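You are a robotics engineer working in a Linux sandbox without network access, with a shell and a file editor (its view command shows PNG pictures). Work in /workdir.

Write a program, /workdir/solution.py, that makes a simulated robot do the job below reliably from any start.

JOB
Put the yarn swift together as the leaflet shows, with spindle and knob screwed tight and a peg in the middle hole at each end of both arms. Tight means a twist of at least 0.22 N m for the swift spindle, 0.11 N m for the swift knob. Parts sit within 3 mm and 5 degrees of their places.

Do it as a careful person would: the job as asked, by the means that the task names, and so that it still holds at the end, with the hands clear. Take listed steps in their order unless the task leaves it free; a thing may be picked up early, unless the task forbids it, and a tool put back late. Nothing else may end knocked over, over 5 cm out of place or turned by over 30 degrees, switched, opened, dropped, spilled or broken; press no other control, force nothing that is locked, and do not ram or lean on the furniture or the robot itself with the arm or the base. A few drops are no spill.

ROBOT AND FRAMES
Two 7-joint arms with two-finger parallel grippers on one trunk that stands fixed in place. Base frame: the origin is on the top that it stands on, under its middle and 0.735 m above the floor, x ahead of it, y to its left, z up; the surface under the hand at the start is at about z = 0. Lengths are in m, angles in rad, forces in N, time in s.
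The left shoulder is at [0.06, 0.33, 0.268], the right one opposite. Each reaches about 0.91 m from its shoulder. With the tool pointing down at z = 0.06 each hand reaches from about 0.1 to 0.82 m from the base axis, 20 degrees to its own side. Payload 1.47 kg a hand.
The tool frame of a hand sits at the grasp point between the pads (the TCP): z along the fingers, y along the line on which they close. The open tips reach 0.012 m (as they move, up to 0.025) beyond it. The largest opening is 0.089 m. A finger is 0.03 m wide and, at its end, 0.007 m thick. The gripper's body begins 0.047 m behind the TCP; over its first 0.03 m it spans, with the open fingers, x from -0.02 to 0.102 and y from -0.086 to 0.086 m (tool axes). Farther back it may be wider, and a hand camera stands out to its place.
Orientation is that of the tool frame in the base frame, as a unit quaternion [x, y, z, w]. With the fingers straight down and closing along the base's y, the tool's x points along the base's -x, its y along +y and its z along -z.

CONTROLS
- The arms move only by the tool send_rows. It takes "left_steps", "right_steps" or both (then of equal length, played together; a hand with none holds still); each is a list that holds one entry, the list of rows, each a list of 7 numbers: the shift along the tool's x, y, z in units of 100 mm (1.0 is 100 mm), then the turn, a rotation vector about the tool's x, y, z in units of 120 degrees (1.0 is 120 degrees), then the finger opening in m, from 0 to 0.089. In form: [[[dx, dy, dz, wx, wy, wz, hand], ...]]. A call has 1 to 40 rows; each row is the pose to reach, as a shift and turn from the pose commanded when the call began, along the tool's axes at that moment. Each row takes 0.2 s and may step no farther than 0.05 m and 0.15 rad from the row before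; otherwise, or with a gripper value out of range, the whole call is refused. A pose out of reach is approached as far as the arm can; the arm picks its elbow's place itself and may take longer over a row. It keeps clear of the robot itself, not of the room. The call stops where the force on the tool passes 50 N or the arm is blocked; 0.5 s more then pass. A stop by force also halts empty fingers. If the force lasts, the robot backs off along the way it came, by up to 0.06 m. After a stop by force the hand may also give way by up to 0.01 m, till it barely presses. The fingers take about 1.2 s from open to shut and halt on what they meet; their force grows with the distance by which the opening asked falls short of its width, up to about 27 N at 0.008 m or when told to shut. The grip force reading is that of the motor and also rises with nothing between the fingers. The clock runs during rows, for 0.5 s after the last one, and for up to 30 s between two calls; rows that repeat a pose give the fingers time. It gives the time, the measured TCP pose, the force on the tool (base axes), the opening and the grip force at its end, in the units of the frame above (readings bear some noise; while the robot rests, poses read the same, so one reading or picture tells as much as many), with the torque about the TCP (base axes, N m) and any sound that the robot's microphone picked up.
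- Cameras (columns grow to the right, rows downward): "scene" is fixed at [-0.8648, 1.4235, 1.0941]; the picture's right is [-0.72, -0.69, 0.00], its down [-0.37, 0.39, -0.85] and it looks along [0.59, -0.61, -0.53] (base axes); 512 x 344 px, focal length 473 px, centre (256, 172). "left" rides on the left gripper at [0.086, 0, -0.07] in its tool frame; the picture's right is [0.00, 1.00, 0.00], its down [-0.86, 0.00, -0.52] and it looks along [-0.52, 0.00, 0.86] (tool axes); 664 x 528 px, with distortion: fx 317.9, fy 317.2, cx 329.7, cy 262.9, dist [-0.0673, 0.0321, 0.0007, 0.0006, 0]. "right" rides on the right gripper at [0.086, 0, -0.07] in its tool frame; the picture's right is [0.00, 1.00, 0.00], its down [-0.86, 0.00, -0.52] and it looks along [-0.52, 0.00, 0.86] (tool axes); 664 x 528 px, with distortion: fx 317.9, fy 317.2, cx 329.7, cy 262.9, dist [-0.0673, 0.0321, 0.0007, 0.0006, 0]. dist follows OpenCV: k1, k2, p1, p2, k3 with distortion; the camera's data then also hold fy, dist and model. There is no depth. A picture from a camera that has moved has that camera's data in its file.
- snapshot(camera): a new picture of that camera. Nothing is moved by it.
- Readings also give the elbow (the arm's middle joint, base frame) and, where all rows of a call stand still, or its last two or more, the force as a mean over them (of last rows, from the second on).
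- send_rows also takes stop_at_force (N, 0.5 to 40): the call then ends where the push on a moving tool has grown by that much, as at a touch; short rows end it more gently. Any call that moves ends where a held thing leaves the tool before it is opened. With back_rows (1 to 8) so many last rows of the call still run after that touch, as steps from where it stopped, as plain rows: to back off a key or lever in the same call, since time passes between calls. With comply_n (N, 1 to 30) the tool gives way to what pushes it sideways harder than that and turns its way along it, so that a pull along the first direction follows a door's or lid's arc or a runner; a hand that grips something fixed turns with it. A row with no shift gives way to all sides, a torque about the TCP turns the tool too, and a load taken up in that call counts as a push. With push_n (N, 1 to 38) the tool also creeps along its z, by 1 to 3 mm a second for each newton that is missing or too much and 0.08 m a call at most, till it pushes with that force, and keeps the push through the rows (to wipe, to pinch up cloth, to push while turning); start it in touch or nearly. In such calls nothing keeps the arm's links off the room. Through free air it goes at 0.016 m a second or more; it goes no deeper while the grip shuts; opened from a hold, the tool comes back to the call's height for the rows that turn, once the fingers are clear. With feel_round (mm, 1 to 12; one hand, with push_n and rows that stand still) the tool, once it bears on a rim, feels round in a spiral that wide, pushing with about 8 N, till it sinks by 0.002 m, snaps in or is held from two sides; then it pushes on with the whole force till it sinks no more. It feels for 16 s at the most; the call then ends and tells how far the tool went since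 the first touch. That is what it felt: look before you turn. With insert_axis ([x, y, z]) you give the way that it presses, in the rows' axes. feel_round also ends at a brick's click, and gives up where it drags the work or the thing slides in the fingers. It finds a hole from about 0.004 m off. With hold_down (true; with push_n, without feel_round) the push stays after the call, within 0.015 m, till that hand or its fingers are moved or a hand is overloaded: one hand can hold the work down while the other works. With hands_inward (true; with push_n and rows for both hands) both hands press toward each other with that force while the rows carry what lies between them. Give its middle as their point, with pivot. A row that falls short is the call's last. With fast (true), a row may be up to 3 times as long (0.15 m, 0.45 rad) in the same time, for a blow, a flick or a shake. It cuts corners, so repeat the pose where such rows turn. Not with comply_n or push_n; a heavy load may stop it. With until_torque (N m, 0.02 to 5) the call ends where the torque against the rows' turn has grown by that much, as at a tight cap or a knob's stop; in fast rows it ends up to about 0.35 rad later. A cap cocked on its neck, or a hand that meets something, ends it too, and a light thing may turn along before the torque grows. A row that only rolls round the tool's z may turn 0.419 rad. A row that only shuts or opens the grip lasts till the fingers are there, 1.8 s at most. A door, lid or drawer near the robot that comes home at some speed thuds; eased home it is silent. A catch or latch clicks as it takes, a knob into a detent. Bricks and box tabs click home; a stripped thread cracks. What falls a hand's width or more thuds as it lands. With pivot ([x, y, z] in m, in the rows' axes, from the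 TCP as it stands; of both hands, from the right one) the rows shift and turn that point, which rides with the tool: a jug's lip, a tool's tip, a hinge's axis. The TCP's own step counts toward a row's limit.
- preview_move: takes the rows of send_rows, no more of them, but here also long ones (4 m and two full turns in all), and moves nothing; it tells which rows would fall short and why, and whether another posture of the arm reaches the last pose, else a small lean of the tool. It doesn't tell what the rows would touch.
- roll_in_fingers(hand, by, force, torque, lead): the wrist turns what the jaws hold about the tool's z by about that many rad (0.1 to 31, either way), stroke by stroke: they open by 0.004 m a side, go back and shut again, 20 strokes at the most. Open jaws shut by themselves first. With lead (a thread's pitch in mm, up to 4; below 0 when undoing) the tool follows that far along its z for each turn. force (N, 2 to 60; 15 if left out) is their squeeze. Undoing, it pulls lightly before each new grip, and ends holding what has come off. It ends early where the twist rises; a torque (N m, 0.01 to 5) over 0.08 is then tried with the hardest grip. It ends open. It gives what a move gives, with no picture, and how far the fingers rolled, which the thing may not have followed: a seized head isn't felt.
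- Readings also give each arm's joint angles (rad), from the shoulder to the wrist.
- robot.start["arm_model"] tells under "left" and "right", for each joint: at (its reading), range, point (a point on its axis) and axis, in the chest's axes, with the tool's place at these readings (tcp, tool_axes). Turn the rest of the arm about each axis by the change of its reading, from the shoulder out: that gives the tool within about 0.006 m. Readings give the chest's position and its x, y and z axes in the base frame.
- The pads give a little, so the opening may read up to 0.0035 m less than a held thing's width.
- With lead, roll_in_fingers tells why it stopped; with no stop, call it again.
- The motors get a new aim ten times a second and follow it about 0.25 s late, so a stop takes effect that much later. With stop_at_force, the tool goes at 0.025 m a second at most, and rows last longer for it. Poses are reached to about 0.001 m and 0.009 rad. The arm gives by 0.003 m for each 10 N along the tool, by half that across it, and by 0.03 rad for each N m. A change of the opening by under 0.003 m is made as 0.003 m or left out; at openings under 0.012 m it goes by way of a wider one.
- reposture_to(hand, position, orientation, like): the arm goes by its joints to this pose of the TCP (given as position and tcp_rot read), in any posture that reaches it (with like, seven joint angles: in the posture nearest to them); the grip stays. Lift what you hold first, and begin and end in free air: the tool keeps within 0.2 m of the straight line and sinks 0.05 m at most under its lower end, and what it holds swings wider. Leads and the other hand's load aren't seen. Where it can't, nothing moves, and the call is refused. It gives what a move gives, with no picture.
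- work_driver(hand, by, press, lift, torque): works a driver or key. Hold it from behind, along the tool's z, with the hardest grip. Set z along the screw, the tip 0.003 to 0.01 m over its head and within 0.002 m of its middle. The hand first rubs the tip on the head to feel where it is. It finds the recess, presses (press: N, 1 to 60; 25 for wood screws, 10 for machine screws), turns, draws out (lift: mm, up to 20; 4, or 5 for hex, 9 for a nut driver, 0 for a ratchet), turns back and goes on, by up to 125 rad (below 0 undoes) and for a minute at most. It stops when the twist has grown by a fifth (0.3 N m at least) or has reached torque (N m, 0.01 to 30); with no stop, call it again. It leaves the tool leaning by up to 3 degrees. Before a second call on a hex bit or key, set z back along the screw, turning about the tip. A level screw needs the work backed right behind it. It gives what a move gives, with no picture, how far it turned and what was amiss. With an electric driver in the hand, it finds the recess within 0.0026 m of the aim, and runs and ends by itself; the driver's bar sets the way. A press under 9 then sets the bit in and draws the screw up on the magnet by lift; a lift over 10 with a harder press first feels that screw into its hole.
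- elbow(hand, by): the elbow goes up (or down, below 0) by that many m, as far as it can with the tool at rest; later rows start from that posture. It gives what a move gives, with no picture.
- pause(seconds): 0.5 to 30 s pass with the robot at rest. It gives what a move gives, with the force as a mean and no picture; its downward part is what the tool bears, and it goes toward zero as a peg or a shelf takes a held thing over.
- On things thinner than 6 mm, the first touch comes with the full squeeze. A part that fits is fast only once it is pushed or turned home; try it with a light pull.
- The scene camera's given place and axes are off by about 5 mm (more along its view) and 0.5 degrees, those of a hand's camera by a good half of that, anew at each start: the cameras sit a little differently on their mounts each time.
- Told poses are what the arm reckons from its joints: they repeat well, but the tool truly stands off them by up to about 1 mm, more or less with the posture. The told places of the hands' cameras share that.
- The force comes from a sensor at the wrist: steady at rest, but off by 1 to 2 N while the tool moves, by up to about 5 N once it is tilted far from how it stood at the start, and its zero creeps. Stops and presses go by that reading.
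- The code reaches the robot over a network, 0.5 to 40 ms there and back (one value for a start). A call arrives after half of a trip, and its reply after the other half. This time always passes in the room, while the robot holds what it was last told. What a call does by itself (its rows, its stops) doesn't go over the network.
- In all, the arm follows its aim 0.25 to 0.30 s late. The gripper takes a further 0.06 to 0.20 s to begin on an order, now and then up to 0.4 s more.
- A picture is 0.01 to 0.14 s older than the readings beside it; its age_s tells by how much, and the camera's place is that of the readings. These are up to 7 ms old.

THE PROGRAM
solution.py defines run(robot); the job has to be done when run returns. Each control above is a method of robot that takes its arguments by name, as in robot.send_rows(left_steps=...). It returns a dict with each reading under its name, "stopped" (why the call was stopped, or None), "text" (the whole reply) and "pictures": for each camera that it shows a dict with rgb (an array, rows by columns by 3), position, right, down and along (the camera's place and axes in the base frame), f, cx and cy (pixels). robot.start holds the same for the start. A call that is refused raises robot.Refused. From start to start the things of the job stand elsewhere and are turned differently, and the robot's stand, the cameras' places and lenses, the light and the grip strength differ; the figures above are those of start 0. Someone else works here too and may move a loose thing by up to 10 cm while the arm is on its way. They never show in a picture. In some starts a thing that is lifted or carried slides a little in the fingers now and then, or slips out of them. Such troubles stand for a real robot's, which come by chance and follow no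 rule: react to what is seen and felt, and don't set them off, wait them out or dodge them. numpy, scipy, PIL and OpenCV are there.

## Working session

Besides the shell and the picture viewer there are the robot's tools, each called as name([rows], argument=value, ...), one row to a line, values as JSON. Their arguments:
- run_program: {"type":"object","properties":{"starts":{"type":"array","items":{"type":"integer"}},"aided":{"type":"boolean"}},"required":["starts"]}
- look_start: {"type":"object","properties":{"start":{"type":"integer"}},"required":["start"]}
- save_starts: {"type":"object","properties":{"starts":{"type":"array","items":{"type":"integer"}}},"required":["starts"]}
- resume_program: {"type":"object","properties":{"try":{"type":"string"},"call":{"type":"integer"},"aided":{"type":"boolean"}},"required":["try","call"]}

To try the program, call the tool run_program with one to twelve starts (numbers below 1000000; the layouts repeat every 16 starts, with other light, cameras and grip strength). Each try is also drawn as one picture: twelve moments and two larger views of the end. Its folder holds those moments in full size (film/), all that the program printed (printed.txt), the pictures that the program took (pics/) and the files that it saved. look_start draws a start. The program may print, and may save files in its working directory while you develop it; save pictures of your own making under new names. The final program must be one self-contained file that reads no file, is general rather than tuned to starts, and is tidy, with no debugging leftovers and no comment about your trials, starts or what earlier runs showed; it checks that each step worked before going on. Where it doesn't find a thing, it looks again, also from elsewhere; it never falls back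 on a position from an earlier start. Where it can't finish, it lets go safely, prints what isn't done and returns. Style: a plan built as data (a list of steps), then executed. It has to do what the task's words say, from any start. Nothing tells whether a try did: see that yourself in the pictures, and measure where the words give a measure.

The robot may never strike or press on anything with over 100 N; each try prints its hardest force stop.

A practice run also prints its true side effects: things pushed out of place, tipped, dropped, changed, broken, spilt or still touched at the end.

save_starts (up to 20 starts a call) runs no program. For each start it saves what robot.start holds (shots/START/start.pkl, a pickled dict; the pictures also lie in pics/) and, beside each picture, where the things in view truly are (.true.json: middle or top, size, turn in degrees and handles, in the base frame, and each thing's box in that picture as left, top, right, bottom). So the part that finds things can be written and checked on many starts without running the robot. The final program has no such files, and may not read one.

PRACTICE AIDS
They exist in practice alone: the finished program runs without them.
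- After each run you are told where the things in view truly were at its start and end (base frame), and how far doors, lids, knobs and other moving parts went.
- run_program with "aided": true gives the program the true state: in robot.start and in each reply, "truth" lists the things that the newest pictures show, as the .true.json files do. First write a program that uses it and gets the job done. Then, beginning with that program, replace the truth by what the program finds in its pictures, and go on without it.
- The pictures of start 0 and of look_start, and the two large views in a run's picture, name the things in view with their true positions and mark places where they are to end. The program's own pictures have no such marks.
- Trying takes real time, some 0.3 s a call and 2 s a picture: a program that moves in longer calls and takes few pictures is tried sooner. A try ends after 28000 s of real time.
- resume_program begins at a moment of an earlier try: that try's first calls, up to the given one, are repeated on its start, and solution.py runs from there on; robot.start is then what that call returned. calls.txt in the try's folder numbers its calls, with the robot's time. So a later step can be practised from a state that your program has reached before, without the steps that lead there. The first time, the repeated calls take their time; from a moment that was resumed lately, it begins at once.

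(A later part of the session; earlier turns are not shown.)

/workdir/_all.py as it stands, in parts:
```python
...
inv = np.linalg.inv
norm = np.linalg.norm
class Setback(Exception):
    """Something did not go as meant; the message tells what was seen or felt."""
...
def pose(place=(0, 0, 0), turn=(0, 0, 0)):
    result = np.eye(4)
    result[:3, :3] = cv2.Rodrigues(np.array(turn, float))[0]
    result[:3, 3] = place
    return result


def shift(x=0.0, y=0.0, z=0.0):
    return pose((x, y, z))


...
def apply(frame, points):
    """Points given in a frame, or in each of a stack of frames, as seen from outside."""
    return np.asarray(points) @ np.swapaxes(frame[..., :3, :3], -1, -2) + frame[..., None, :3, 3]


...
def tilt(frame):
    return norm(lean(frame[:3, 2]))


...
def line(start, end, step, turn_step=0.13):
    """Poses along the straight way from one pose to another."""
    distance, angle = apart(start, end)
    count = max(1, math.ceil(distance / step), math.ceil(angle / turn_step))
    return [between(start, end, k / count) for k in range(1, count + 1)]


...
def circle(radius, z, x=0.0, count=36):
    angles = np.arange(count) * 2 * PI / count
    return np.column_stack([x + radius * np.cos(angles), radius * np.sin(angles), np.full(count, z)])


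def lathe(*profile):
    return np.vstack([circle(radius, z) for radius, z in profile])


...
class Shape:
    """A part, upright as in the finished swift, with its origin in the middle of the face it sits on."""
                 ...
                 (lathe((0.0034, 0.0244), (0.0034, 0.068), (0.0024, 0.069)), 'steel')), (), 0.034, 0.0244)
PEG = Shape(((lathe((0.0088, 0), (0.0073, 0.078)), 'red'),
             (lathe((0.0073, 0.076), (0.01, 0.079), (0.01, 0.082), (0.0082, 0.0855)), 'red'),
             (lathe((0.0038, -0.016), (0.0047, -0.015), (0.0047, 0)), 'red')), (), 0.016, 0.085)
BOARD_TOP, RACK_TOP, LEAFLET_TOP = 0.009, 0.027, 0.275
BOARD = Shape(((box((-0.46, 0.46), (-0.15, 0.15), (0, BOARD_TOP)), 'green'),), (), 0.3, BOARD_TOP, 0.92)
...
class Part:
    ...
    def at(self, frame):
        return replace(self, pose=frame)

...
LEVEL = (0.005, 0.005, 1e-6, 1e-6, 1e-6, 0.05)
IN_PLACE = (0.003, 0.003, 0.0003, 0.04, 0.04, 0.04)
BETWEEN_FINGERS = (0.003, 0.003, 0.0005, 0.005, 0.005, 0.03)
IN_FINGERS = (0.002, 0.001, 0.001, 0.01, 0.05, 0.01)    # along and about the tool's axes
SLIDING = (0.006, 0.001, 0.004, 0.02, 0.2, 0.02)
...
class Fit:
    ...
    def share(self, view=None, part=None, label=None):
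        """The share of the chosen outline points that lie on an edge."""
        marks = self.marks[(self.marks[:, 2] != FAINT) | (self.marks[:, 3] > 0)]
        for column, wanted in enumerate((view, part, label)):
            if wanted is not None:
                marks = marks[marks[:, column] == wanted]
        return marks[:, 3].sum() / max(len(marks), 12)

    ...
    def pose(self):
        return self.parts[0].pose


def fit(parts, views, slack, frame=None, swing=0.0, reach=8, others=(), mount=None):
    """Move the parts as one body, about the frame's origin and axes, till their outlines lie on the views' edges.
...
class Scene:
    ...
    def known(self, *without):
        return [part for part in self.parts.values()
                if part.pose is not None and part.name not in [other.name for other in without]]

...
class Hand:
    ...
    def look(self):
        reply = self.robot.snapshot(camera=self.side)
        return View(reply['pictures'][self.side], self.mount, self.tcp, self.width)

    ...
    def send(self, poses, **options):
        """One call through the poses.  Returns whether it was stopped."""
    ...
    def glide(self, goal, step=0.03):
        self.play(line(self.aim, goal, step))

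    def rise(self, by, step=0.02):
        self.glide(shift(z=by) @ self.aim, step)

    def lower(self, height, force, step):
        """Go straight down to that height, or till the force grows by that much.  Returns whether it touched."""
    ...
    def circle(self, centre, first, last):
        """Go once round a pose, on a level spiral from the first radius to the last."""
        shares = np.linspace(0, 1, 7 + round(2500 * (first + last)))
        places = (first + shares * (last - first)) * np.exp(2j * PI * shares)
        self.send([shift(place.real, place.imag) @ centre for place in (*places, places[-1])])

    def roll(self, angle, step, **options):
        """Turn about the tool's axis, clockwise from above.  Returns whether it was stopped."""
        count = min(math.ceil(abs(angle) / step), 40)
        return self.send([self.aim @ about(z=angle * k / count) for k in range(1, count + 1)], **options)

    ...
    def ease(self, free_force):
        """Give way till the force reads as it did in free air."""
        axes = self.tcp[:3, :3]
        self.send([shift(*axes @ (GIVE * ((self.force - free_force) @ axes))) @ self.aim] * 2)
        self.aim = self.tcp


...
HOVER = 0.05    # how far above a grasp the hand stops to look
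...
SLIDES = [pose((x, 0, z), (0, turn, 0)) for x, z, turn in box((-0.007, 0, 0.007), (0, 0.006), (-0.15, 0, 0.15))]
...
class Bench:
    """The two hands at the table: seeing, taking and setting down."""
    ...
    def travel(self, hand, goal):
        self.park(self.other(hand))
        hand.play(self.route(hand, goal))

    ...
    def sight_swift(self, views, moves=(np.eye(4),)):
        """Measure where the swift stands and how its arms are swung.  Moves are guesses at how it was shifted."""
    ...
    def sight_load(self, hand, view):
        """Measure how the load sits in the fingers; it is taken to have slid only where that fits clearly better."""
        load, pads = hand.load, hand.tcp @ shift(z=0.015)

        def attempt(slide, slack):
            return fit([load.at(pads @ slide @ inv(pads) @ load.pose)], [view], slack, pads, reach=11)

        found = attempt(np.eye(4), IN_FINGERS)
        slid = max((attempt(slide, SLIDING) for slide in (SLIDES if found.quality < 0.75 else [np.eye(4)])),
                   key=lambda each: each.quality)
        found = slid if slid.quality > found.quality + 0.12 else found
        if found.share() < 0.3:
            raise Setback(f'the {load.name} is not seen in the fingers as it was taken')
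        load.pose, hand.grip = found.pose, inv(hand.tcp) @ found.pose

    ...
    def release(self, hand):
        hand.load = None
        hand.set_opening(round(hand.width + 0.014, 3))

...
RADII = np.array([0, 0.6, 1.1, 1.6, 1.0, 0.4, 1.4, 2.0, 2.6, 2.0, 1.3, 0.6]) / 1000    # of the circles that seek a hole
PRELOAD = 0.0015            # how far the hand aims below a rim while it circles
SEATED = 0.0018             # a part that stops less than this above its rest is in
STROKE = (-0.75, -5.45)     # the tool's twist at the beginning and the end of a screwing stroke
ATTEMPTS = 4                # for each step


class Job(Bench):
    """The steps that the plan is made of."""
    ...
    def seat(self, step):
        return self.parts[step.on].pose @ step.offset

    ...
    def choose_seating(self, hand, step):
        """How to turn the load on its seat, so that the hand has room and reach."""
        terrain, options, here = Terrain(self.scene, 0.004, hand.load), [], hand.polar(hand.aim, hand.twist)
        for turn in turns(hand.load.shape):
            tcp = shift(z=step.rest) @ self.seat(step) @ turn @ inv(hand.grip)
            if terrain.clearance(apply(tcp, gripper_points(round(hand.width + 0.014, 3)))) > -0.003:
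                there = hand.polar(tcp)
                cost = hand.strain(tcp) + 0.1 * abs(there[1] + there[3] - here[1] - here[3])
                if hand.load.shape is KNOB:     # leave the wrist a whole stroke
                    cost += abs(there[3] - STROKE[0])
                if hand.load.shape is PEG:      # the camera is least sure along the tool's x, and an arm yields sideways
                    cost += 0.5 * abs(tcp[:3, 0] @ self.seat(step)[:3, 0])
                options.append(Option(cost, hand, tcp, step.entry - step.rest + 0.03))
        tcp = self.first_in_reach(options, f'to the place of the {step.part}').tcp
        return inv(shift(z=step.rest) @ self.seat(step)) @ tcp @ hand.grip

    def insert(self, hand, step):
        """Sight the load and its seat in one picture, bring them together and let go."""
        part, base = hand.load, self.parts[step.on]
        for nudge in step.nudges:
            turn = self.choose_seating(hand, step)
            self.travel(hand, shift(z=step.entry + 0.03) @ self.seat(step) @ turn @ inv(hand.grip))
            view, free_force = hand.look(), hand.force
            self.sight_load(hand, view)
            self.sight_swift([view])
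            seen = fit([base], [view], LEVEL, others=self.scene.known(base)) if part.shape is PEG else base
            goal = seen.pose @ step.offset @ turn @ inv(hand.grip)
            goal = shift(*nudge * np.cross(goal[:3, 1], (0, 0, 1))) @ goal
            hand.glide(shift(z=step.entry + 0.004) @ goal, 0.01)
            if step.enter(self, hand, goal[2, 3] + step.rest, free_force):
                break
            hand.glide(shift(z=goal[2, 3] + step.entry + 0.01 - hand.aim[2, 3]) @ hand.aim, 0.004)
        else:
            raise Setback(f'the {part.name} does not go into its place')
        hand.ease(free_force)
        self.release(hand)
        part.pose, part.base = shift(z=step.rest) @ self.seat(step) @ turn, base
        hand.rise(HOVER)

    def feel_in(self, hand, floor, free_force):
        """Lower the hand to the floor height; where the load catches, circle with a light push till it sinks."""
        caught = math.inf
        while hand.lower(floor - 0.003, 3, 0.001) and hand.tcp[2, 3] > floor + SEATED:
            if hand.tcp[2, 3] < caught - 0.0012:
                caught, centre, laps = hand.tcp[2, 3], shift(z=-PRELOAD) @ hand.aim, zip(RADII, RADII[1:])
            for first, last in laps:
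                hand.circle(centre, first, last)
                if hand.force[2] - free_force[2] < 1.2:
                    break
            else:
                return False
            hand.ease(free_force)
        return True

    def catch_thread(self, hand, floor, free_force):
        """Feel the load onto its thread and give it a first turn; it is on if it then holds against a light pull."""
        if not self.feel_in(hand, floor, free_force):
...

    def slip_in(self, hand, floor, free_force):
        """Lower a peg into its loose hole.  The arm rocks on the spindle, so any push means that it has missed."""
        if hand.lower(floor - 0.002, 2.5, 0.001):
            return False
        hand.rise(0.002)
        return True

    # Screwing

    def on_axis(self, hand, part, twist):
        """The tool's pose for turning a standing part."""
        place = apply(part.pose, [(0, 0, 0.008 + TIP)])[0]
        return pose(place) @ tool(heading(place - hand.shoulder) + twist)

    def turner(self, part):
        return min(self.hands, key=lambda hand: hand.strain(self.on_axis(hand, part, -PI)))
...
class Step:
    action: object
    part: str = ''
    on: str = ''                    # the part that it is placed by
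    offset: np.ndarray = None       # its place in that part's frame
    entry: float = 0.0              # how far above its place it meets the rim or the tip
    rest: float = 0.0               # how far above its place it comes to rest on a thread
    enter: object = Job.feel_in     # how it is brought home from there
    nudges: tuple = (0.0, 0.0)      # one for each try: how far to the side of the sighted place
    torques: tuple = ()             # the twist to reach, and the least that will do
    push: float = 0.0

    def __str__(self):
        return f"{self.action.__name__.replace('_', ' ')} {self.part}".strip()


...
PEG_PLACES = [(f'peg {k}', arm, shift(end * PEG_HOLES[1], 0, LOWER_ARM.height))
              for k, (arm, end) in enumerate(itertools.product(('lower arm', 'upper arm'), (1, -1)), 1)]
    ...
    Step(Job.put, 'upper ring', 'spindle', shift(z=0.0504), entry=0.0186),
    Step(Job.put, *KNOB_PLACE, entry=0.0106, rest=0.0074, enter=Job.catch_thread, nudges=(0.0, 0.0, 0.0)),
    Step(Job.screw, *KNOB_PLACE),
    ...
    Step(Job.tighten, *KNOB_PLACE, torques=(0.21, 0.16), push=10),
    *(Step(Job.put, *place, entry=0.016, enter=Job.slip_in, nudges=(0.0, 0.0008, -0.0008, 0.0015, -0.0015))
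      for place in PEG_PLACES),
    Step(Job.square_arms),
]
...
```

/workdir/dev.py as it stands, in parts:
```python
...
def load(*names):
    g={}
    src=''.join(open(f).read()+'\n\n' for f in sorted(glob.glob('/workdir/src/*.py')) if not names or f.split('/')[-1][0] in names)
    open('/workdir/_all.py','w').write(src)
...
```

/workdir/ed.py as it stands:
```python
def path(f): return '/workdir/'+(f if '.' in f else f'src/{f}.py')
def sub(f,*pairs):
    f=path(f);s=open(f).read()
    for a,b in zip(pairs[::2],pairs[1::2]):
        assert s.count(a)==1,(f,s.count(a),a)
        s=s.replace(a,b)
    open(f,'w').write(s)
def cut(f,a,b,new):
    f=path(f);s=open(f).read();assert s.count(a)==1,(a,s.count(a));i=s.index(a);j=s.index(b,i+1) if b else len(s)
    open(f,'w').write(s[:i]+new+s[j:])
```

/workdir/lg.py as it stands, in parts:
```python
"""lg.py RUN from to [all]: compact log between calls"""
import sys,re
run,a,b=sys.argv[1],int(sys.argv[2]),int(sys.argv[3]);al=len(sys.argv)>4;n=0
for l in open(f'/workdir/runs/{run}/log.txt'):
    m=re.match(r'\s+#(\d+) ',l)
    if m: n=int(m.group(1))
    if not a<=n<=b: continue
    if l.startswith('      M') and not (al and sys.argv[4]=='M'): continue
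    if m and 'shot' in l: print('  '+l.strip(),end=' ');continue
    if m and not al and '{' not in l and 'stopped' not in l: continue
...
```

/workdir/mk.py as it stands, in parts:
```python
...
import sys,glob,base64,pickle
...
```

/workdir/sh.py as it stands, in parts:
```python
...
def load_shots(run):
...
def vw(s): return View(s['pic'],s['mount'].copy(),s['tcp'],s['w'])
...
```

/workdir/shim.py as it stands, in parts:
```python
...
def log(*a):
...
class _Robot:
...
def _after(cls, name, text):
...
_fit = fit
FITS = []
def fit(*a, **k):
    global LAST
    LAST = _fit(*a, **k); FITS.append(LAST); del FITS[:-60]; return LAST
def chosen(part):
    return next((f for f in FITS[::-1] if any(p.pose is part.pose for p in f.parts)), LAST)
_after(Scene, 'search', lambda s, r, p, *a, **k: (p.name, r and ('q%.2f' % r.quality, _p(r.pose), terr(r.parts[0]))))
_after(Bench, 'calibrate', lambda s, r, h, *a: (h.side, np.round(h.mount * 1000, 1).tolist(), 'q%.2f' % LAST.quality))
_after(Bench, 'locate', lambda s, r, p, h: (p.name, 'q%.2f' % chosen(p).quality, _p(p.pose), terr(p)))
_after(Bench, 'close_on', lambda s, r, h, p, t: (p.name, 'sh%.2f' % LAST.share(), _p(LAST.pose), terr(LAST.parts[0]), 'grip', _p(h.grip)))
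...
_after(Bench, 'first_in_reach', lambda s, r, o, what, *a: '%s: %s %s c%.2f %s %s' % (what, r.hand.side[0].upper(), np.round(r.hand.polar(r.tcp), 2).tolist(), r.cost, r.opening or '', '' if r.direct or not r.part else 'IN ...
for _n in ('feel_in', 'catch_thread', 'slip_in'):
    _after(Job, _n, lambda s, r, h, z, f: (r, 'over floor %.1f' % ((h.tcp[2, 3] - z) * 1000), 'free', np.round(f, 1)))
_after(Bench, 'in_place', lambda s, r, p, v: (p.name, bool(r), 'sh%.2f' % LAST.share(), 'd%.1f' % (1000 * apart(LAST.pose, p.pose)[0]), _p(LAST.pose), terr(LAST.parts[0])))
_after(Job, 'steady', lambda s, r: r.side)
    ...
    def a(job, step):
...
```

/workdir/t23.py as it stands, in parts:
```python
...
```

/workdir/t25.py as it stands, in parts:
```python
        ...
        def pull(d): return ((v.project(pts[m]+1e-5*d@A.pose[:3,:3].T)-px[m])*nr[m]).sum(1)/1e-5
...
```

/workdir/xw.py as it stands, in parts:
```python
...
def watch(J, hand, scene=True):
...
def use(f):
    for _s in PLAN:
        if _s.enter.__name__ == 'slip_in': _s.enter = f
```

```bash
cd /workdir && python - <<'E'
from ed import *
cut('a_geom','PEG = Shape(','BOARD_TOP,',"""PEG = Shape(((lathe((0.008, 0), (0.008, 0.079)), 'red'),
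             (lathe((0.0094, 0), (0.0094, 0.009), (0.008, 0.013)), 'red'),
             (lathe((0.008, 0.0737), (0.0099, 0.079), (0.0099, 0.0833), (0.0089, 0.085)), 'red'),
             (lathe((0.0034, -0.016), (0.0049, -0.0145), (0.0049, 0)), 'red')), (), 0.016, 0.085)
""")
E
python t23.py; python t26.py | head -24
```

```text
2 z209.8 peg sh0.89 [-0.9   0.3  82.29] arm sh0.90 [193.61 -54.8   81.23] tip-hole [ 1.21 -0.25 30.28] ['0.00', '1.00', '1.00', '0.81', '0.00', '0.00', '0.00']
3 z183.8 peg sh0.89 [-1.11  0.4  82.19] arm sh0.80 [193.78 -54.66  81.59] tip-hole [ 0.77 -0.09  4.02] ['0.00', '1.00', '0.67', '0.94', '0.00', '0.00', '0.00']
4 z182.9 peg sh0.91 [-0.89  0.28 82.27] arm sh0.81 [193.74 -54.58  81.41] tip-hole [ 0.78 -0.2   3.22] ['0.00', '1.00', '0.67', '0.94', '0.00', '0.00', '0.00']
5 z181.4 peg sh0.86 [-0.75  0.27 82.23] arm sh0.77 [193.63 -54.53  81.42] tip-hole [0.77 0.02 1.75] ['0.00', '1.00', '0.58', '0.94', '0.00', '0.00', '0.00']
6 z180.3 peg sh0.86 [-0.87  0.16 82.31] arm sh0.80 [193.73 -54.65  81.32] tip-hole [0.87 0.21 0.67] ['0.00', '1.00', '0.42', '0.94', '0.00', '0.00', '0.00']
7 z179.2 peg sh0.86 [-1.09  0.25 82.45] arm sh0.81 [193.73 -54.73  81.61] tip-hole [ 0.88  0.   -0.87] ['0.00', '1.00', '0.25', '1.00', '0.00', '0.00', '0.00']
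8 z178.2 peg sh0.87 [-1.07  0.34 82.26] arm sh0.80 [193.81 -54.73  81.43] tip-hole [ 0.78  0.21 -1.5 ] ['0.00', '1.00', '0.08', '0.94', '0.00', '0.00', '0.00']
9 z178.3 peg sh0.90 [-0.98  0.35 82.26] arm sh0.80 [193.79 -54.67  81.51] tip-hole [ 0.82  0.25 -1.48] ['0.00', '1.00', '0.08', '0.94', '0.00', '0.00', '0.00']
10 z177.2 peg sh0.87 [-0.76  0.33 82.29] arm sh0.81 [193.81 -54.89  80.51] tip-hole [ 0.75  0.47 -1.6 ] ['0.00', '1.00', '0.00', '1.00', '0.00', '0.00', '0.00']
11 z176.0 peg sh0.94 [-1.04  0.06 82.28] arm sh0.81 [193.81 -54.97  79.51] tip-hole [ 0.69  0.37 -1.79] ['0.00', '1.00', '0.00', '1.00', '0.00', '0.00', '0.00']
12 z174.9 peg sh0.92 [-0.91  0.26 82.21] arm sh0.79 [193.81 -54.76  78.32] tip-hole [ 0.57  0.38 -1.63] ['0.00', '1.00', '0.00', '1.00', '0.00', '0.00', '0.00']
13 z173.7 peg sh0.94 [-0.52  0.15 82.4 ] arm sh0.82 [193.66 -54.47  77.17] tip-hole [ 0.6   0.34 -1.86] ['0.00', '1.00', '0.00', '1.00', '0.00', '0.00', '0.00']
14 z172.7 peg sh0.89 [-0.8   0.08 82.3 ] arm sh0.80 [193.55 -54.58  76.11] tip-hole [ 0.54  0.34 -1.71] ['0.00', '1.00', '0.00', '1.00', '0.00', '0.00', '0.00']
15 z172.0 peg sh0.89 [-0.66 -0.03 82.36] arm sh0.81 [193.58 -54.65  75.3 ] tip-hole [ 0.5   0.35 -1.66] ['0.00', '1.00', '0.00', '1.00', '0.00', '0.00', '0.00']
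16 z171.0 peg sh0.89 [-0.91  0.22 82.44] arm sh0.82 [193.86 -54.71  74.17] tip-hole [ 0.38  0.35 -1.62] ['0.00', '1.00', '0.00', '1.00', '0.00', '0.00', '0.00']
17 z170.2 peg sh0.90 [-0.6   0.18 82.29] arm sh0.81 [193.85 -54.44  73.63] tip-hole [ 0.34  0.3  -1.72] ['0.00', '1.00', '0.00', '1.00', '0.00', '0.00', '0.00']
18 z168.6 peg sh0.84 [-1.08  0.31 82.3 ] arm sh0.80 [193.93 -54.47  81.4 ] tip-hole [  0.36  -0.5  -11.11] ['0.00', '1.00', '0.00', '1.00', '0.00', '0.00', '0.00']
19 61 1.00 [ 0.   -0.13 83.66] [ 0.01 -0.48]
19 65 1.00 [-0.9   0.74 82.95] [-0.39 -0.79]
19 69 0.96 [-1.55  0.6  83.04] [-0.37 -0.38]
19 73 0.93 [-1.58  0.25 83.05] [-0.01 -0.29]
20 69 0.81 [-0.59  0.47 83.63] [ 0.08 -1.17]
20 73 0.99 [-0.17  0.42 83.09] [-0.16 -0.39]
20 77 0.80 [-0.77  0.06 83.02] [-0.03  0.96]
20 81 0.77 [-2.14 -0.39 87.63] [ 0.4  -2.23]
20 82 0.79 [-2.24 -0.74 87.61] [ 0.44 -2.36]
30 64 0.99 [-0.97 -0.29 83.2 ] [ 0.21 -0.65]
30 68 0.96 [-0.84 -1.18 83.  ] [ 0.58 -0.34]
30 72 0.87 [-1.03  0.01 84.05] [-0.01 -0.85]
30 76 0.74 [-0.63 -0.46 83.31] [ 0.29 -1.12]
24 76 0.87 [-0.51 -0.52 82.99] [ 0.6  -0.33]
24 80 0.99 [-0.79 -0.32 83.23] [ 0.43 -0.56]
24 84 1.00 [ 0.4   0.13 83.45] [ 0.3  -0.27]
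24 85 1.00 [-0.13 -0.14 83.55] [ 0.28 -0.42]
24 86 0.99 [-0.76  0.05 83.55] [ 0.22 -0.73]
24 87 0.96 [-0.96  0.66 83.48] [-0.16 -0.95]
24 88 0.99 [-1.47  0.62 83.52] [-0.16 -1.16]
19 2 0.89 [-0.9   0.3  82.29] [-0.13 -0.36]
19 3 0.89 [-1.11  0.4  82.19] [-0.12 -0.29]
19 4 0.91 [-0.89  0.28 82.27] [-0.1  -0.51]
19 5 0.86 [-0.75  0.27 82.23] [-0.12 -0.35]
```

```bash
cd /workdir && cat > t29.py <<'E'
from sh import *
import _all
class H: pass
B=Bench.__new__(Bench)
for run in ['020_start18','020_start19','020_start20','020_start30','020_start24']:
  S=load_shots(run);first={}
  for i,s in enumerate(S):
    if not (s['load'] or '').startswith('peg'): first={};continue
    v=vw(s);g0=first.setdefault(s['load'],s['grip']);load=Part(s['load'],PEG,s['tcp']@g0);pads=s['tcp']@shift(z=0.015)
    def attempt(slide, slack): return fit([load.at(pads @ slide @ inv(pads) @ load.pose)], [v], slack, pads, reach=11)
    f=attempt(np.eye(4),IN_FINGERS);sl=max((attempt(x,SLIDING) for x in SLIDES),key=lambda e:e.quality)
    def err(f):
        mid=apply(f.pose,[(0,0,0.0345)])[0];x=min((x for x in s['truth'] if 'peg' in x['name']),key=lambda x:norm(x['centre']-mid));return ((mid-x['centre'])*1000).round(1),x['tilt'],round(np.degrees(tilt(f.pose)),1)
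    print(run[-2:],i,'q%.2f'%f.quality,*err(f),'| slid q%.2f'%sl.quality,*err(sl))
E
python t29.py
```

```text
18 55 q0.99 [ 1.2 -0.  -0.1] 1 0.7 | slid q1.00 [ 1.5 -0.   0.2] 1 0.8
18 56 q0.99 [ 0.3 -0.8 -0.7] 0 0.3 | slid q0.99 [ 0.6 -0.8 -0.4] 0 0.5
18 60 q0.33 [-2.2  1.5 -1.9] 3 1.6 | slid q1.00 [ 1.3 -0.4 -0.2] 3 2.9
18 61 q0.21 [-0.5  1.  -2.2] 5 4.2 | slid q0.94 [ 1.3 -0.5 -0.3] 5 5.1
18 65 q0.97 [-0.3 -0.9 -0.3] 0 0.2 | slid q0.96 [-0.4 -0.6 -0.5] 0 0.5
18 66 q0.97 [ 0.3 -0.6  0.1] 0 0.4 | slid q0.96 [ 0.2 -0.2 -0.1] 0 0.4
18 70 q0.89 [ 1.  -0.6  0.1] 0 0.4 | slid q0.90 [ 0.9  0.1 -0.6] 0 0.4
18 71 q0.89 [ 0.5 -0.1  0.2] 1 0.3 | slid q0.92 [ 0.6 -0.4  0.6] 1 0.7
18 72 q0.89 [ 0.1  0.1 -0.8] 1 0.5 | slid q0.92 [-0.   2.1 -2.9] 1 1.9
18 73 q0.91 [ 0.7 -0.1  0.1] 1 0.3 | slid q0.92 [ 0.8  0.1 -0.1] 1 0.5
18 74 q0.80 [ 1.  -0.6 -0.3] 1 0.7 | slid q0.85 [ 1.1 -0.7 -0.1] 1 0.7
18 80 q0.85 [ 1.1 -0.9 -0.3] 0 0.6 | slid q0.90 [ 0.5  1.8 -3. ] 0 1.4
18 81 q0.85 [ 1.2 -0.2 -0.2] 1 0.4 | slid q0.89 [ 1.1  0.4 -0.8] 1 0.4
18 82 q0.84 [0.6 0.  0. ] 1 0.6 | slid q0.88 [ 0.5  0.7 -0.7] 1 0.7
18 83 q0.86 [ 1.3 -0.7 -0.4] 1 0.4 | slid q0.95 [ 1.1  0.3 -1.4] 1 1.1
18 84 q0.91 [ 0.6 -0.2  0.1] 1 0.1 | slid q0.92 [ 0.5  0.8 -0.9] 1 0.7
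19 61 q1.00 [ 0.8  0.8 -0.7] 0 0.9 | slid q1.00 [ 0.2  0.8 -1.3] 0 0.4
19 65 q1.00 [ 0.4  0.2 -0.3] 0 0.6 | slid q1.00 [ 0.3  0.2 -0.4] 0 0.6
19 69 q0.96 [ 0.5 -0.3 -0.9] 1 0.4 | slid q0.96 [ 0.5 -1.3 -1.9] 1 0.4
19 73 q0.90 [-0.1 -0.1 -0.9] 0 0.2 | slid q0.95 [ 0.1 -1.8 -2.6] 0 1.1
20 69 q0.83 [ 1.1  0.5 -0.4] 1 1.0 | slid q0.85 [ 0.1  0.5 -1.6] 1 0.7
20 73 q0.99 [ 0.5 -0.8  0.1] 0 0.6 | slid q0.99 [ 0.8 -0.8  0.3] 0 0.8
20 77 q0.81 [ 1.2 -1.7 -0.3] 0 1.3 | slid q0.90 [ 1.2 -1.3 -2.1] 0 0.6
20 81 q0.83 [ 1.  -0.9  0.1] 1 0.7 | slid q0.93 [ 1.  -0.8 -0.9] 1 1.0
20 82 q0.84 [ 1.1 -0.8 -0.5] 3 3.2 | slid q0.89 [ 1.1 -0.6 -1.4] 3 2.3
30 64 q0.99 [ 0.5 -0.4 -0.3] 0 0.7 | slid q1.00 [-0.4 -0.4 -1.2] 0 0.2
30 68 q0.97 [ 0.4 -0.6 -0.5] 1 0.4 | slid q0.97 [ 0.1 -0.6 -0.8] 1 0.3
30 72 q0.83 [-0.  -0.6 -0.4] 0 0.3 | slid q0.90 [-0.1 -0.8 -1.5] 0 0.6
30 76 q0.76 [ 0.4 -0.6  0.2] 0 1.0 | slid q0.78 [ 0.5 -1.4  1.1] 0 1.6
24 76 q0.87 [ 0.6 -0.6  0. ] 1 0.5 | slid q0.90 [ 1.1 -0.4  0.7] 1 0.9
24 80 q0.99 [-0.4  0.  -0.4] 0 0.3 | slid q0.99 [-0.2  0.1 -0.2] 0 0.4
24 84 q1.00 [ 0.2 -0.7 -0.3] 0 0.8 | slid q0.97 [-0.1 -0.  -1.2] 0 0.6
24 85 q0.97 [-0.   0.1 -0.8] 0 0.6 | slid q0.93 [-0.1  0.6 -1.4] 0 0.4
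24 86 q0.99 [-0.2 -0.9 -0.5] 1 0.2 | slid q0.99 [-0.6  0.3 -2. ] 1 0.9
24 87 q0.96 [-0.  -0.8 -1. ] 1 0.2 | slid q0.99 [-0.1 -0.4 -1.6] 1 0.3
24 88 q0.97 [-0.1 -0.9 -0.4] 1 0.4 | slid q0.99 [-0.6  0.8 -2.7] 1 1.0
24 94 q0.89 [ 0.1 -0.3 -0.1] 0 0.3 | slid q0.89 [-0.1 -1.  -1.3] 0 0.6
24 95 q0.85 [-0.1  0.1 -0.4] 0 0.2 | slid q0.86 [-0.3 -0.5 -1.5] 0 0.3
24 96 q0.89 [ 0.1  0.2 -0.7] 1 0.7 | slid q0.91 [ 0.2 -0.3 -1.8] 1 0.5
24 97 q0.86 [-0.5  0.1 -0.6] 1 0.7 | slid q0.86 [-0.5 -0.5 -1.7] 1 0.4
24 98 q0.89 [-0.5 -0.5 -0.5] 1 1.1 | slid q0.88 [-0.5 -0.9 -1.3] 1 0.8
24 104 q0.77 [-0.1 -0.4 -0.5] 0 0.3 | slid q0.82 [-1.2 -3.9 -7.2] 0 2.8
24 105 q0.71 [-0.5 -0.5  0.2] 1 0.5 | slid q0.81 [-1.1 -2.1 -2.9] 1 0.9
24 112 q0.50 [-2.2  5.  -2.3] 6 0.4 | slid q0.89 [-0.4  0.3 -1.6] 6 6.1
24 113 q0.62 [-1.7  5.1 -2.6] 7 0.5 | slid q0.83 [ 0.2 -0.1 -1.5] 7 6.8
24 114 q0.52 [-1.9  4.2 -2.4] 7 1.1 | slid q0.87 [-0.1 -0.4 -1.4] 7 7.0
```

```bash
cd /workdir && python - <<'E'
from ed import *
sub('b_see',"IN_PLACE = (","ROCKING = (0.002, 0.002, 0.0003, 0.01, 0.03, 0.02)\nIN_PLACE = (")
sub('e_work',"""            return fit([load.at(pads @ slide @ inv(pads) @ load.pose)], [view], slack, pads, reach=11)
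""","""            guess = load.at(pads @ slide @ inv(pads) @ load.pose)
            return fit([guess], [view], slack, pads, reach=11, others=self.scene.known(load))
""","""        slid = max((attempt(slide, SLIDING) for slide in (SLIDES if found.quality < 0.75 else [np.eye(4)])),
                   key=lambda each: each.quality)
        found = slid if slid.quality > found.quality + 0.12 else found
""","""        slid = max((attempt(slide, SLIDING) for slide in (SLIDES if found.quality < 0.75 else [np.eye(4)])),
                   key=lambda each: each.quality)
        found = slid if slid.quality > found.quality + 0.15 else found
""")
cut('f_job',"    def insert(self","    # Screwing",'''    def insert(self, hand, step):
        """Sight the load and its seat in one picture, bring them together and let go."""
        part = hand.load
        for _ in range(TRIES):
            turn = self.choose_seating(hand, step)
            self.travel(hand, shift(z=step.entry + 0.03) @ self.seat(step) @ turn @ inv(hand.grip))
            view, free_force = hand.look(), hand.force
            self.sight_load(hand, view)
            self.sight_swift([view])
            goal = self.seat(step) @ turn @ inv(hand.grip)
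            hand.glide(shift(z=step.entry + 0.004) @ goal, 0.01)
            if step.enter(self, hand, step, free_force):
                break
            hand.rise(goal[2, 3] + step.entry + 0.01 - hand.aim[2, 3], 0.004)
        else:
            raise Setback(f'the {part.name} does not go into its place')
        self.release(hand)
        part.pose, part.base = shift(z=step.rest) @ self.seat(step) @ turn, self.parts[step.on]
        hand.rise(HOVER)

    def feel_in(self, hand, step, free_force):
        """Lower the load till it rests; where it catches, circle with a light push till it sinks."""
        floor, caught = (hand.tcp - hand.load.pose + self.seat(step))[2, 3] + step.rest, math.inf
        while hand.lower(floor - 0.003, 3, 0.001) and hand.tcp[2, 3] > floor + SEATED:
            if hand.tcp[2, 3] < caught - 0.0012:
                caught, centre, laps = hand.tcp[2, 3], shift(z=-PRELOAD) @ hand.aim, zip(RADII, RADII[1:])
            for first, last in laps:
                hand.circle(centre, first, last)
                if hand.force[2] - free_force[2] < 1.2:
                    break
            else:
                return False
            hand.ease(free_force)
        hand.ease(free_force)
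        return True

    def catch_thread(self, hand, step, free_force):
        """Feel the load onto its thread and give it a first turn; it is on if it then holds against a light pull."""
        if not self.feel_in(hand, step, free_force):
            return False
        hand.roll(hand.twist - STROKE[1], 0.12, push_n=5, until_torque=0.15)
        hand.ease(free_force)
        holds = hand.send(line(hand.aim, shift(z=0.005) @ hand.aim, 0.0005), stop_at_force=2)
        hand.ease(free_force)
        return holds

    def steer_in(self, hand, step, _):
        """Lower a peg into its hole by sight, a little at a time.

        The arm rocks on the spindle at the least push, so a miss is not felt: it is seen as a dip of the arm.
        """
        peg, arm = hand.load, self.parts[step.on]
        nudges, nudge, level, inside = iter(NUDGES), np.zeros(3), -math.inf, False
        for _ in range(2 * len(NUDGES) + 6):
            view = hand.look()
            if not inside:
                self.sight_load(hand, view)
            seen = fit([arm], [view], ROCKING, others=self.scene.known(arm))
            if seen.share() < 0.4:
                break
            hole, tip = (seen.pose @ step.offset)[:3, 3], apply(peg.pose, [(0, 0, -step.entry)])[0]
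            level, depth = max(level, hole[2]), hole[2] - tip[2]
            dip, inside = level - hole[2], depth > PECK - 0.0012
            if depth > step.entry - 0.0012:
                return True
            if dip < 0.0012:
                down = min(max(depth, 0) + PECK, step.entry) - depth
            elif (nudge := next(nudges, None)) is not None:
                down = -dip - (0 if inside else max(depth, 0) + 0.001)
            else:
                break
            across = (hole - tip + hand.tcp[:3, :3] @ nudge) * (1, 1, 0) * (not inside or dip >= 0.0012)
            start = shift(*across) @ hand.aim if down > 0 else hand.aim
            hand.send(line(start, shift(*across[:2], -down) @ hand.aim, 0.0015), stop_at_force=2.5)
        return False

''')
sub('f_job',"""SEATED = 0.0018 ""","""PECK = 0.0042               # how far a peg is lowered between two looks
NUDGES = np.array([(0, 0, 0), (0, 0, 0), (0, 0.3, 0), (0, -0.3, 0), (1, 0, 0), (-1, 0, 0)]) / 1000     # after each miss
SEATED = 0.0018 ""","""ATTEMPTS = 4                # for each step
""","""TRIES = 3                   # to put a part in, each after a fresh look
ATTEMPTS = 4                # for each step
""","""    nudges: tuple = (0.0, 0.0)      # one for each try: how far to the side of the sighted place
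""","",", nudges=(0.0, 0.0, 0.0))",")","""    *(Step(Job.put, *place, entry=0.016, enter=Job.slip_in, nudges=(0.0, 0.0008, -0.0008, 0.0015, -0.0015))
      for place in PEG_PLACES),
""","""    *(Step(Job.put, *place, entry=0.016, enter=Job.steer_in) for place in PEG_PLACES),
""","# the camera is least sure along the tool's x, and an arm yields sideways","# the camera is least sure along the tool's x, and an arm gives way sideways")
sub('shim.py',"""for _n in ('feel_in', 'catch_thread', 'slip_in'):
    _after(Job, _n, lambda s, r, h, z, f: (r, 'over floor %.1f' % ((h.tcp[2, 3] - z) * 1000), 'free', np.round(f, 1)))
""","""for _n in ('feel_in', 'catch_thread', 'steer_in'):
    _after(Job, _n, lambda s, r, h, st, f: (r, 'over floor %.1f' % (((h.load.pose - s.seat(st))[2, 3] - st.rest) * 1000), 'free', np.round(f, 1)))
""","""    LAST = _fit(*a, **k); FITS.append(LAST); del FITS[:-60]; return LAST
""","""    LAST = _fit(*a, **k); FITS.append(LAST); del FITS[:-60]
    if a[2] is ROCKING:
        h = next(h for h in JOB.hands if h.load); tip = apply(h.load.pose, [(0, 0, -0.016)])[0]; t = apply(inv(LAST.pose), [tip])[0]; e = np.sign(t[0])
        log('    rock sh%.2f hole z %.2f  tip radial %.2f tang %.2f depth %.2f' % (LAST.share(), 1000 * apply(LAST.pose, [(e * 0.145, 0, 0.018)])[0, 2], 1000 * (e * t[0] - 0.145), 1000 * e * t[1], 1000 * (0.018 - t[2])))
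    return LAST
""")
sub('xw.py',"'slip_in'","'steer_in'")
E
cat xw.py > x23.py; cat >> x23.py <<'E'
_steer = Job.steer_in
def steer_in(s, hand, step, free):
    rng = np.random.default_rng(1); top = hand.aim
    for k in range(12):
        log('TRIAL', k)
        ok = _steer(s, hand, step, free)
        seen = watch(s, hand)
        if any('peg' in x['name'] and x['tilt'] > 20 for x in seen.values()): return ok
        if k == 11: return ok
        hand.rise(0.024, 0.002)
        hand.glide(shift(*rng.uniform(-0.0015, 0.0015, 2)) @ top)
use(steer_in)
E
python mk.py from=020_start19:15 step=17 stop=18 x=x23.py
```

```text
resume 020_start19 call 449 step 17
```

resume_program(try="020_start19", call=449, aided=true)

```text
start 19: the program ran to its end; ended at 1038 s after 43 calls; force stops 0; side effects: none; picture: runs/023_start19/film.png
truly, at the start (base frame, m): upper swift foot middle [0.298, 0.387, 0.018], turned -85.0 degrees; bearing ring middle [0.199, 0.237, 0.013], turned -158.0 degrees; bearing ring middle [0.185, 0.288, 0.011], turned -176.0 degrees; swift arm middle [0.455, 0.195, 0.018], turned -90.0 degrees; swift arm middle [0.455, -0.295, 0.018], turned -90.0 degrees; swift peg middle [0.34, -0.31, 0.062], turned -90.0 degrees; swift peg middle [0.34, -0.358, 0.062], turned -90.0 degrees; swift peg middle [0.34, -0.406, 0.062], turned -90.0 degrees; swift peg middle [0.34, -0.454, 0.062], turned -90.0 degrees; swift spindle middle [0.28, 0.114, 0.026], turned -1.0 degrees; swift knob middle [0.26, -0.351, 0.021], turned 46.0 degrees; yarn swift leaflet middle [0.61, -0.085, 0.133], turned -88.0 degrees; lower swift foot middle [0.34, -0.05, 0.02], turned -90.0 degrees; green work board middle [0.34, -0.05, 0.014], turned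 -90.0 degrees
truly, at the end (base frame, m): upper swift foot middle [0.338, -0.052, 0.02], turned 1.0 degrees; bearing ring middle [0.338, -0.052, 0.085], turned -174.0 degrees; swift arm middle [0.338, -0.052, 0.072], turned -78.0 degrees; swift arm middle [0.338, -0.052, 0.072], turned -168.0 degrees; swift peg middle [0.453, 0.071, 0.019], turned 49.0 degrees; swift peg middle [0.195, -0.081, 0.115], turned 15.0 degrees; swift peg middle [0.131, 0.198, 0.01], turned -145.0 degrees; swift peg middle [0.437, -0.141, 0.019], turned -36.0 degrees; swift spindle middle [0.338, -0.052, 0.057], turned -100.0 degrees; swift knob middle [0.338, -0.052, 0.102], turned 137.0 degrees; lower swift foot middle [0.338, -0.052, 0.02], turned -90.0 degrees; green work board middle [0.34, -0.05, 0.014], turned -90.0 degrees; yarn swift leaflet middle [0.61, -0.085, 0.133], turned -88.0 degrees
The swift is put together.
calls 492 shots 16 sim 1038 cpu 25
```

```bash
cd /workdir; grep -E "TRIAL|rock|steer_in|   W|!|in_place|Error" runs/023_start19/log.txt | sed 's/  */ /g; s/, /,/g; s/ring.*| peg \[19/[19/; s/rock sh//; s/hole z//; s/tip radial/r/; s/tang/t/; s/depth/d/' | cut -c1-150 | awk '/TRIAL/{printf "\n"} {printf "%s;", $0}'
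```

```text
TRIAL 0; 0.79  81.34 r 0.35 t -0.45 d -3.59; 0.80  80.43 r -0.68 t 0.11 d 3.01; 0.80  76.13 r 0.01 t 0.17 d 3.31; 0.06  82.75 r -0.36 t -0.52 d 4.52; steer_in (False,'over floor 12.8','free',array([-0.1,0.1,0.2])) 1.6s; W [193,-59,130] y5 t6 | peg [437,-141,19] y-36 t90 | peg [453,71,19] y49 t90;
TRIAL 0; 0.71  81.34 r -0.80 t -0.22 d -4.13; 0.76  81.35 r 0.04 t 0.22 d 5.16; 0.72  81.15 r -0.15 t 0.58 d 8.96; 0.77  81.28 r -0.19 t 0.24 d 13.09; 0.68  81.27 r 0.22 t 0.20 d 16.68; steer_in (True,'over floor -0.8','free',array([-0.3,0.2,0. ])) 1.7s; W [195,-81,117] y15 t0 | peg [437,-141,19] y-36 t90 | peg [453,71,19] y49 t90; in_place ('peg 4',True,'sh0.98','d0.5','(195.0 -80.3 81.4 y101.4 t0.6)','err [-0.2 1. 0.9] true [0.195,-0.081,0.115] y15 t0') 0.1s;
```

```bash
cd /workdir && W=200 python lg.py 023_start19 463 476 all; python sh.py 023_start19 3 4 5 6
```

```text
  #463 shot 2 right  sight_load (sh0.86 q0.86, grip, (-1.1 0.1 82.6 y2.7 t179.9), err [0.7 0. -1.4] y5 t0)
 sight_swift (sh0.79, [(lfoot, 0.48, (338.7 -49.3 9.0 y91.0)), (larm, 0.83, (338.7 -49.3 63.4 y92.3)), (uarm, 0.89, (338.7 -49.3 63.4 y2.1))], err [-0.3 0.7 -0. ] y-89 t0)
 #464 1000s send r n5 [193.5 -53.1 183.6] w19.6 F [-0.3 0.3 0.5] T [-0.05 -0.04 -0.01]
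TRIAL 0
  #465 shot 3 right  sight_load (sh0.88 q0.88, grip, (-1.2 -0.1 82.7 y2.7 t179.6), err [0.5 -0.4 -1.6] y5 t0)
 rock sh0.79 hole z 81.34 tip radial 0.35 tang -0.45 depth -3.59
 #466 1003s send r n6 {saf2.5} [194.8 -53.4 176.2] w19.6 F [-0.4 0.2 0.7] T [-0.03 -0.02 0. ]
  #467 shot 4 right  sight_load (sh0.85 q0.85, grip, (-1.3 -0.3 82.8 y2.7 t179.7), err [0.6 -0.9 -1.1] y5 t0)
 rock sh0.80 hole z 80.43 tip radial -0.68 tang 0.11 depth 3.01
 #468 1004s send r n3 {saf2.5} [193.9 -53.9 171.6] w19.6 F [-0.4 0.3 0.8] T [-0.05 0.06 0. ]
  #469 shot 5 right  rock sh0.80 hole z 76.13 tip radial 0.01 tang 0.17 depth 3.31
 #470 1006s send r n4 {saf2.5} [193.9 -53.7 177. ] w19.6 F [-0.3 0.4 0.1] T [-0.04 -0.03 -0.01] heard: thud
  #471 shot 6 right  rock sh0.06 hole z 82.75 tip radial -0.36 tang -0.52 depth 4.52
 steer_in (False, over floor 12.8, free, ([-0.1, 0.1, 0.2]))
  #472 shot 7 right  W ring [338, -52, 85] y-173 t0 | foot [338, -52, 20] y-90 t0 | arm [338, -52, 72] y-168 t180 | knob [338, -52, 102] y137 t0 | peg [138, 203, 10] y37 t90 | peg [139, 204, 10] y37 t90 | peg [193, -59, 
 #474 1008s send r n6 [194. -53.1 189.4] w19.6 F [-0.4 0.2 0.2] T [-0.03 -0.04 -0.01]
 first_in_reach to the place of the peg 4: R [0.31, 1.12, 0.16, -2.61, -0.0, 0.0] c0.03 
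 #476 1010s send r n6 [193.9 -52.5 210.2] w19.6 F [-0.3 0.2 0. ] T [-0.04 -0.03 -0.01]
```

View /workdir/pics/a.png

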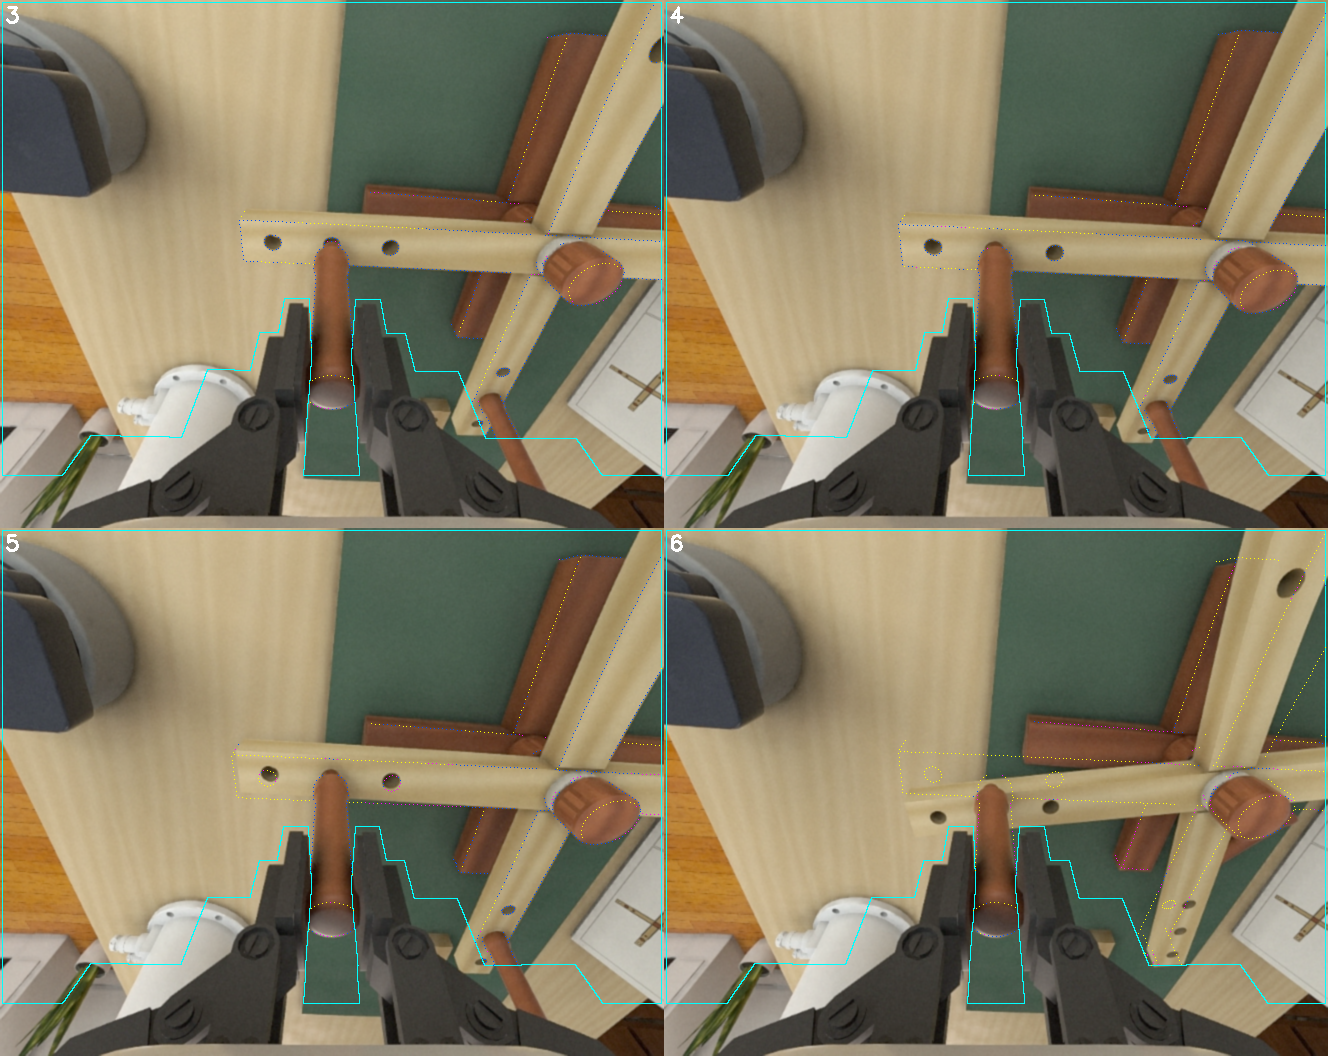

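```bash
cd /workdir && cat >> xw.py <<'E'
def gauge(s, hand, step, refit=False):
    view = hand.look(); arm = s.parts[step.on]
    if refit: s.sight_load(hand, view)
    seen = fit([arm], [view], ROCKING, others=s.scene.known(arm))
    return (seen.pose @ step.offset)[:3, 3], apply(hand.load.pose, [(0, 0, -0.016)])[0], seen
def intact(s):
    R = s.left.robot; R.snapshot(camera='scene')
    pegs = [x for x in R.truth if 'peg' in x['name']]; foot = [x for x in R.truth if 'lower swift' in x['name']]
    log('   W', [((np.array(x['centre']) * 1000).round().astype(int).tolist(), x['tilt']) for x in pegs + foot])
    return len(pegs) == 4 and all(x['tilt'] < 10 for x in pegs)
def move(hand, d, step=0.0015, **k):
    return hand.send(line(hand.aim, shift(*d) @ hand.aim, step), **k)
E
cat xw.py > x24.py; cat >> x24.py <<'E'
def steer_in(s, hand, step, free):
    hole, tip, seen = gauge(s, hand, step, True)
    out = hole - s.parts['lower foot'].pose[:3, 3]; out[2] = 0; out /= norm(out)
    move(hand, hole - tip + 0.014 * out + (0, 0, 0.002)); top = hand.aim
    for dip in (3, 5, 5, 5, 7, 7, 9, 9):
        log('TRIAL flat', dip)
        move(hand, (0, 0, -0.002 - dip / 1000), stop_at_force=2.5); gauge(s, hand, step)
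        hand.send(line(hand.aim, top, 0.0015)); gauge(s, hand, step)
        if not intact(s): raise Done
    for off, dip in ((0.9, 3), (0.9, 5), (-0.9, 3), (-0.9, 5), (0.9, 5), (-0.9, 5)):
        log('TRIAL chamfer', off, dip)
        hole, tip, seen = gauge(s, hand, step, True)
        move(hand, (hole - tip + off / 1000 * out + (0, 0, 0.002))); top = hand.aim
        move(hand, (0, 0, -0.0035 - dip / 1000), stop_at_force=2.5); gauge(s, hand, step)
        hand.send(line(hand.aim, top, 0.0015))
        if not intact(s): raise Done
    raise Done
use(steer_in)
E
cat > tr.sh <<'E'
grep -E "TRIAL|rock|steer_in|   W|!|in_place|Error|thud|stopped" runs/$1/log.txt | sed 's/  */ /g; s/, /,/g; s/rock sh//; s/hole z//; s/tip radial/r/; s/tang/t/; s/depth/d/; s/#.*heard/heard/; s/#.*stopped in/stopped in/' | cut -c1-150 | awk '/TRIAL/{printf "\n"} {printf "%s;", $0}'
E
python mk.py from=020_start19:15 step=17 stop=18 x=x24.py
```

```text
resume 020_start19 call 449 step 17
```

resume_program(try="020_start19", call=449, aided=true)

```text
start 19: the program ran to its end; ended at 1069 s after 93 calls; force stops 0; side effects: swift peg1 is still touched; picture: runs/024_start19/film.png
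truly, at the start (base frame, m): upper swift foot middle [0.298, 0.387, 0.018], turned -85.0 degrees; bearing ring middle [0.199, 0.237, 0.013], turned -158.0 degrees; bearing ring middle [0.185, 0.288, 0.011], turned -176.0 degrees; swift arm middle [0.455, 0.195, 0.018], turned -90.0 degrees; swift arm middle [0.455, -0.295, 0.018], turned -90.0 degrees; swift peg middle [0.34, -0.31, 0.062], turned -90.0 degrees; swift peg middle [0.34, -0.358, 0.062], turned -90.0 degrees; swift peg middle [0.34, -0.406, 0.062], turned -90.0 degrees; swift peg middle [0.34, -0.454, 0.062], turned -90.0 degrees; swift spindle middle [0.28, 0.114, 0.026], turned -1.0 degrees; swift knob middle [0.26, -0.351, 0.021], turned 46.0 degrees; yarn swift leaflet middle [0.61, -0.085, 0.133], turned -88.0 degrees; lower swift foot middle [0.34, -0.05, 0.02], turned -90.0 degrees; green work board middle [0.34, -0.05, 0.014], turned -90.0 degrees
truly, at the end (base frame, m): upper swift foot middle [0.339, -0.05, 0.02], turned 1.0 degrees; bearing ring middle [0.339, -0.05, 0.085], turned -174.0 degrees; swift arm middle [0.339, -0.05, 0.072], turned -88.0 degrees; swift arm middle [0.339, -0.05, 0.072], turned -178.0 degrees; swift peg middle [0.484, -0.045, 0.115], turned 4.0 degrees; swift peg middle [0.195, -0.054, 0.136], turned 5.0 degrees; swift peg middle [0.333, 0.095, 0.115], turned -71.0 degrees; swift peg middle [0.345, -0.194, 0.115], turned -52.0 degrees; swift spindle middle [0.339, -0.05, 0.057], turned -100.0 degrees; swift knob middle [0.339, -0.05, 0.102], turned 136.0 degrees; lower swift foot middle [0.339, -0.05, 0.02], turned -89.0 degrees; green work board middle [0.34, -0.05, 0.014], turned -90.0 degrees; yarn swift leaflet middle [0.61, -0.085, 0.133], turned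 -88.0 degrees
ecent call last):
  File "solution.py", line 1761, in run
    _run(R); checkpoint(n)
    ~~~~^^^
  File "solution.py", line 1615, in run
    left_over = list(itertools.dropwhile(job.carry_out, PLAN))
  File "solution.py", line 1546, in carry_out
    step.action(self, step)
    ~~~~~~~~~~~^^^^^^^^^^^^
  File "solution.py", line 1745, in a
    try: act(job, step)
         ~~~^^^^^^^^^^^
  File "solution.py", line 1296, in put
    self.insert(hand, step)
    ~~~~~~~~~~~^^^^^^^^^^^^
  File "solution.py", line 1338, in insert
    if step.enter(self, hand, step, free_force):
       ~~~~~~~~~~^^^^^^^^^^^^^^^^^^^^^^^^^^^^^^
  File "solution.py", line 1813, in steer_in
    raise Done
<run_path>.Done

calls 542 shots 32 sim 1069 cpu 15
```

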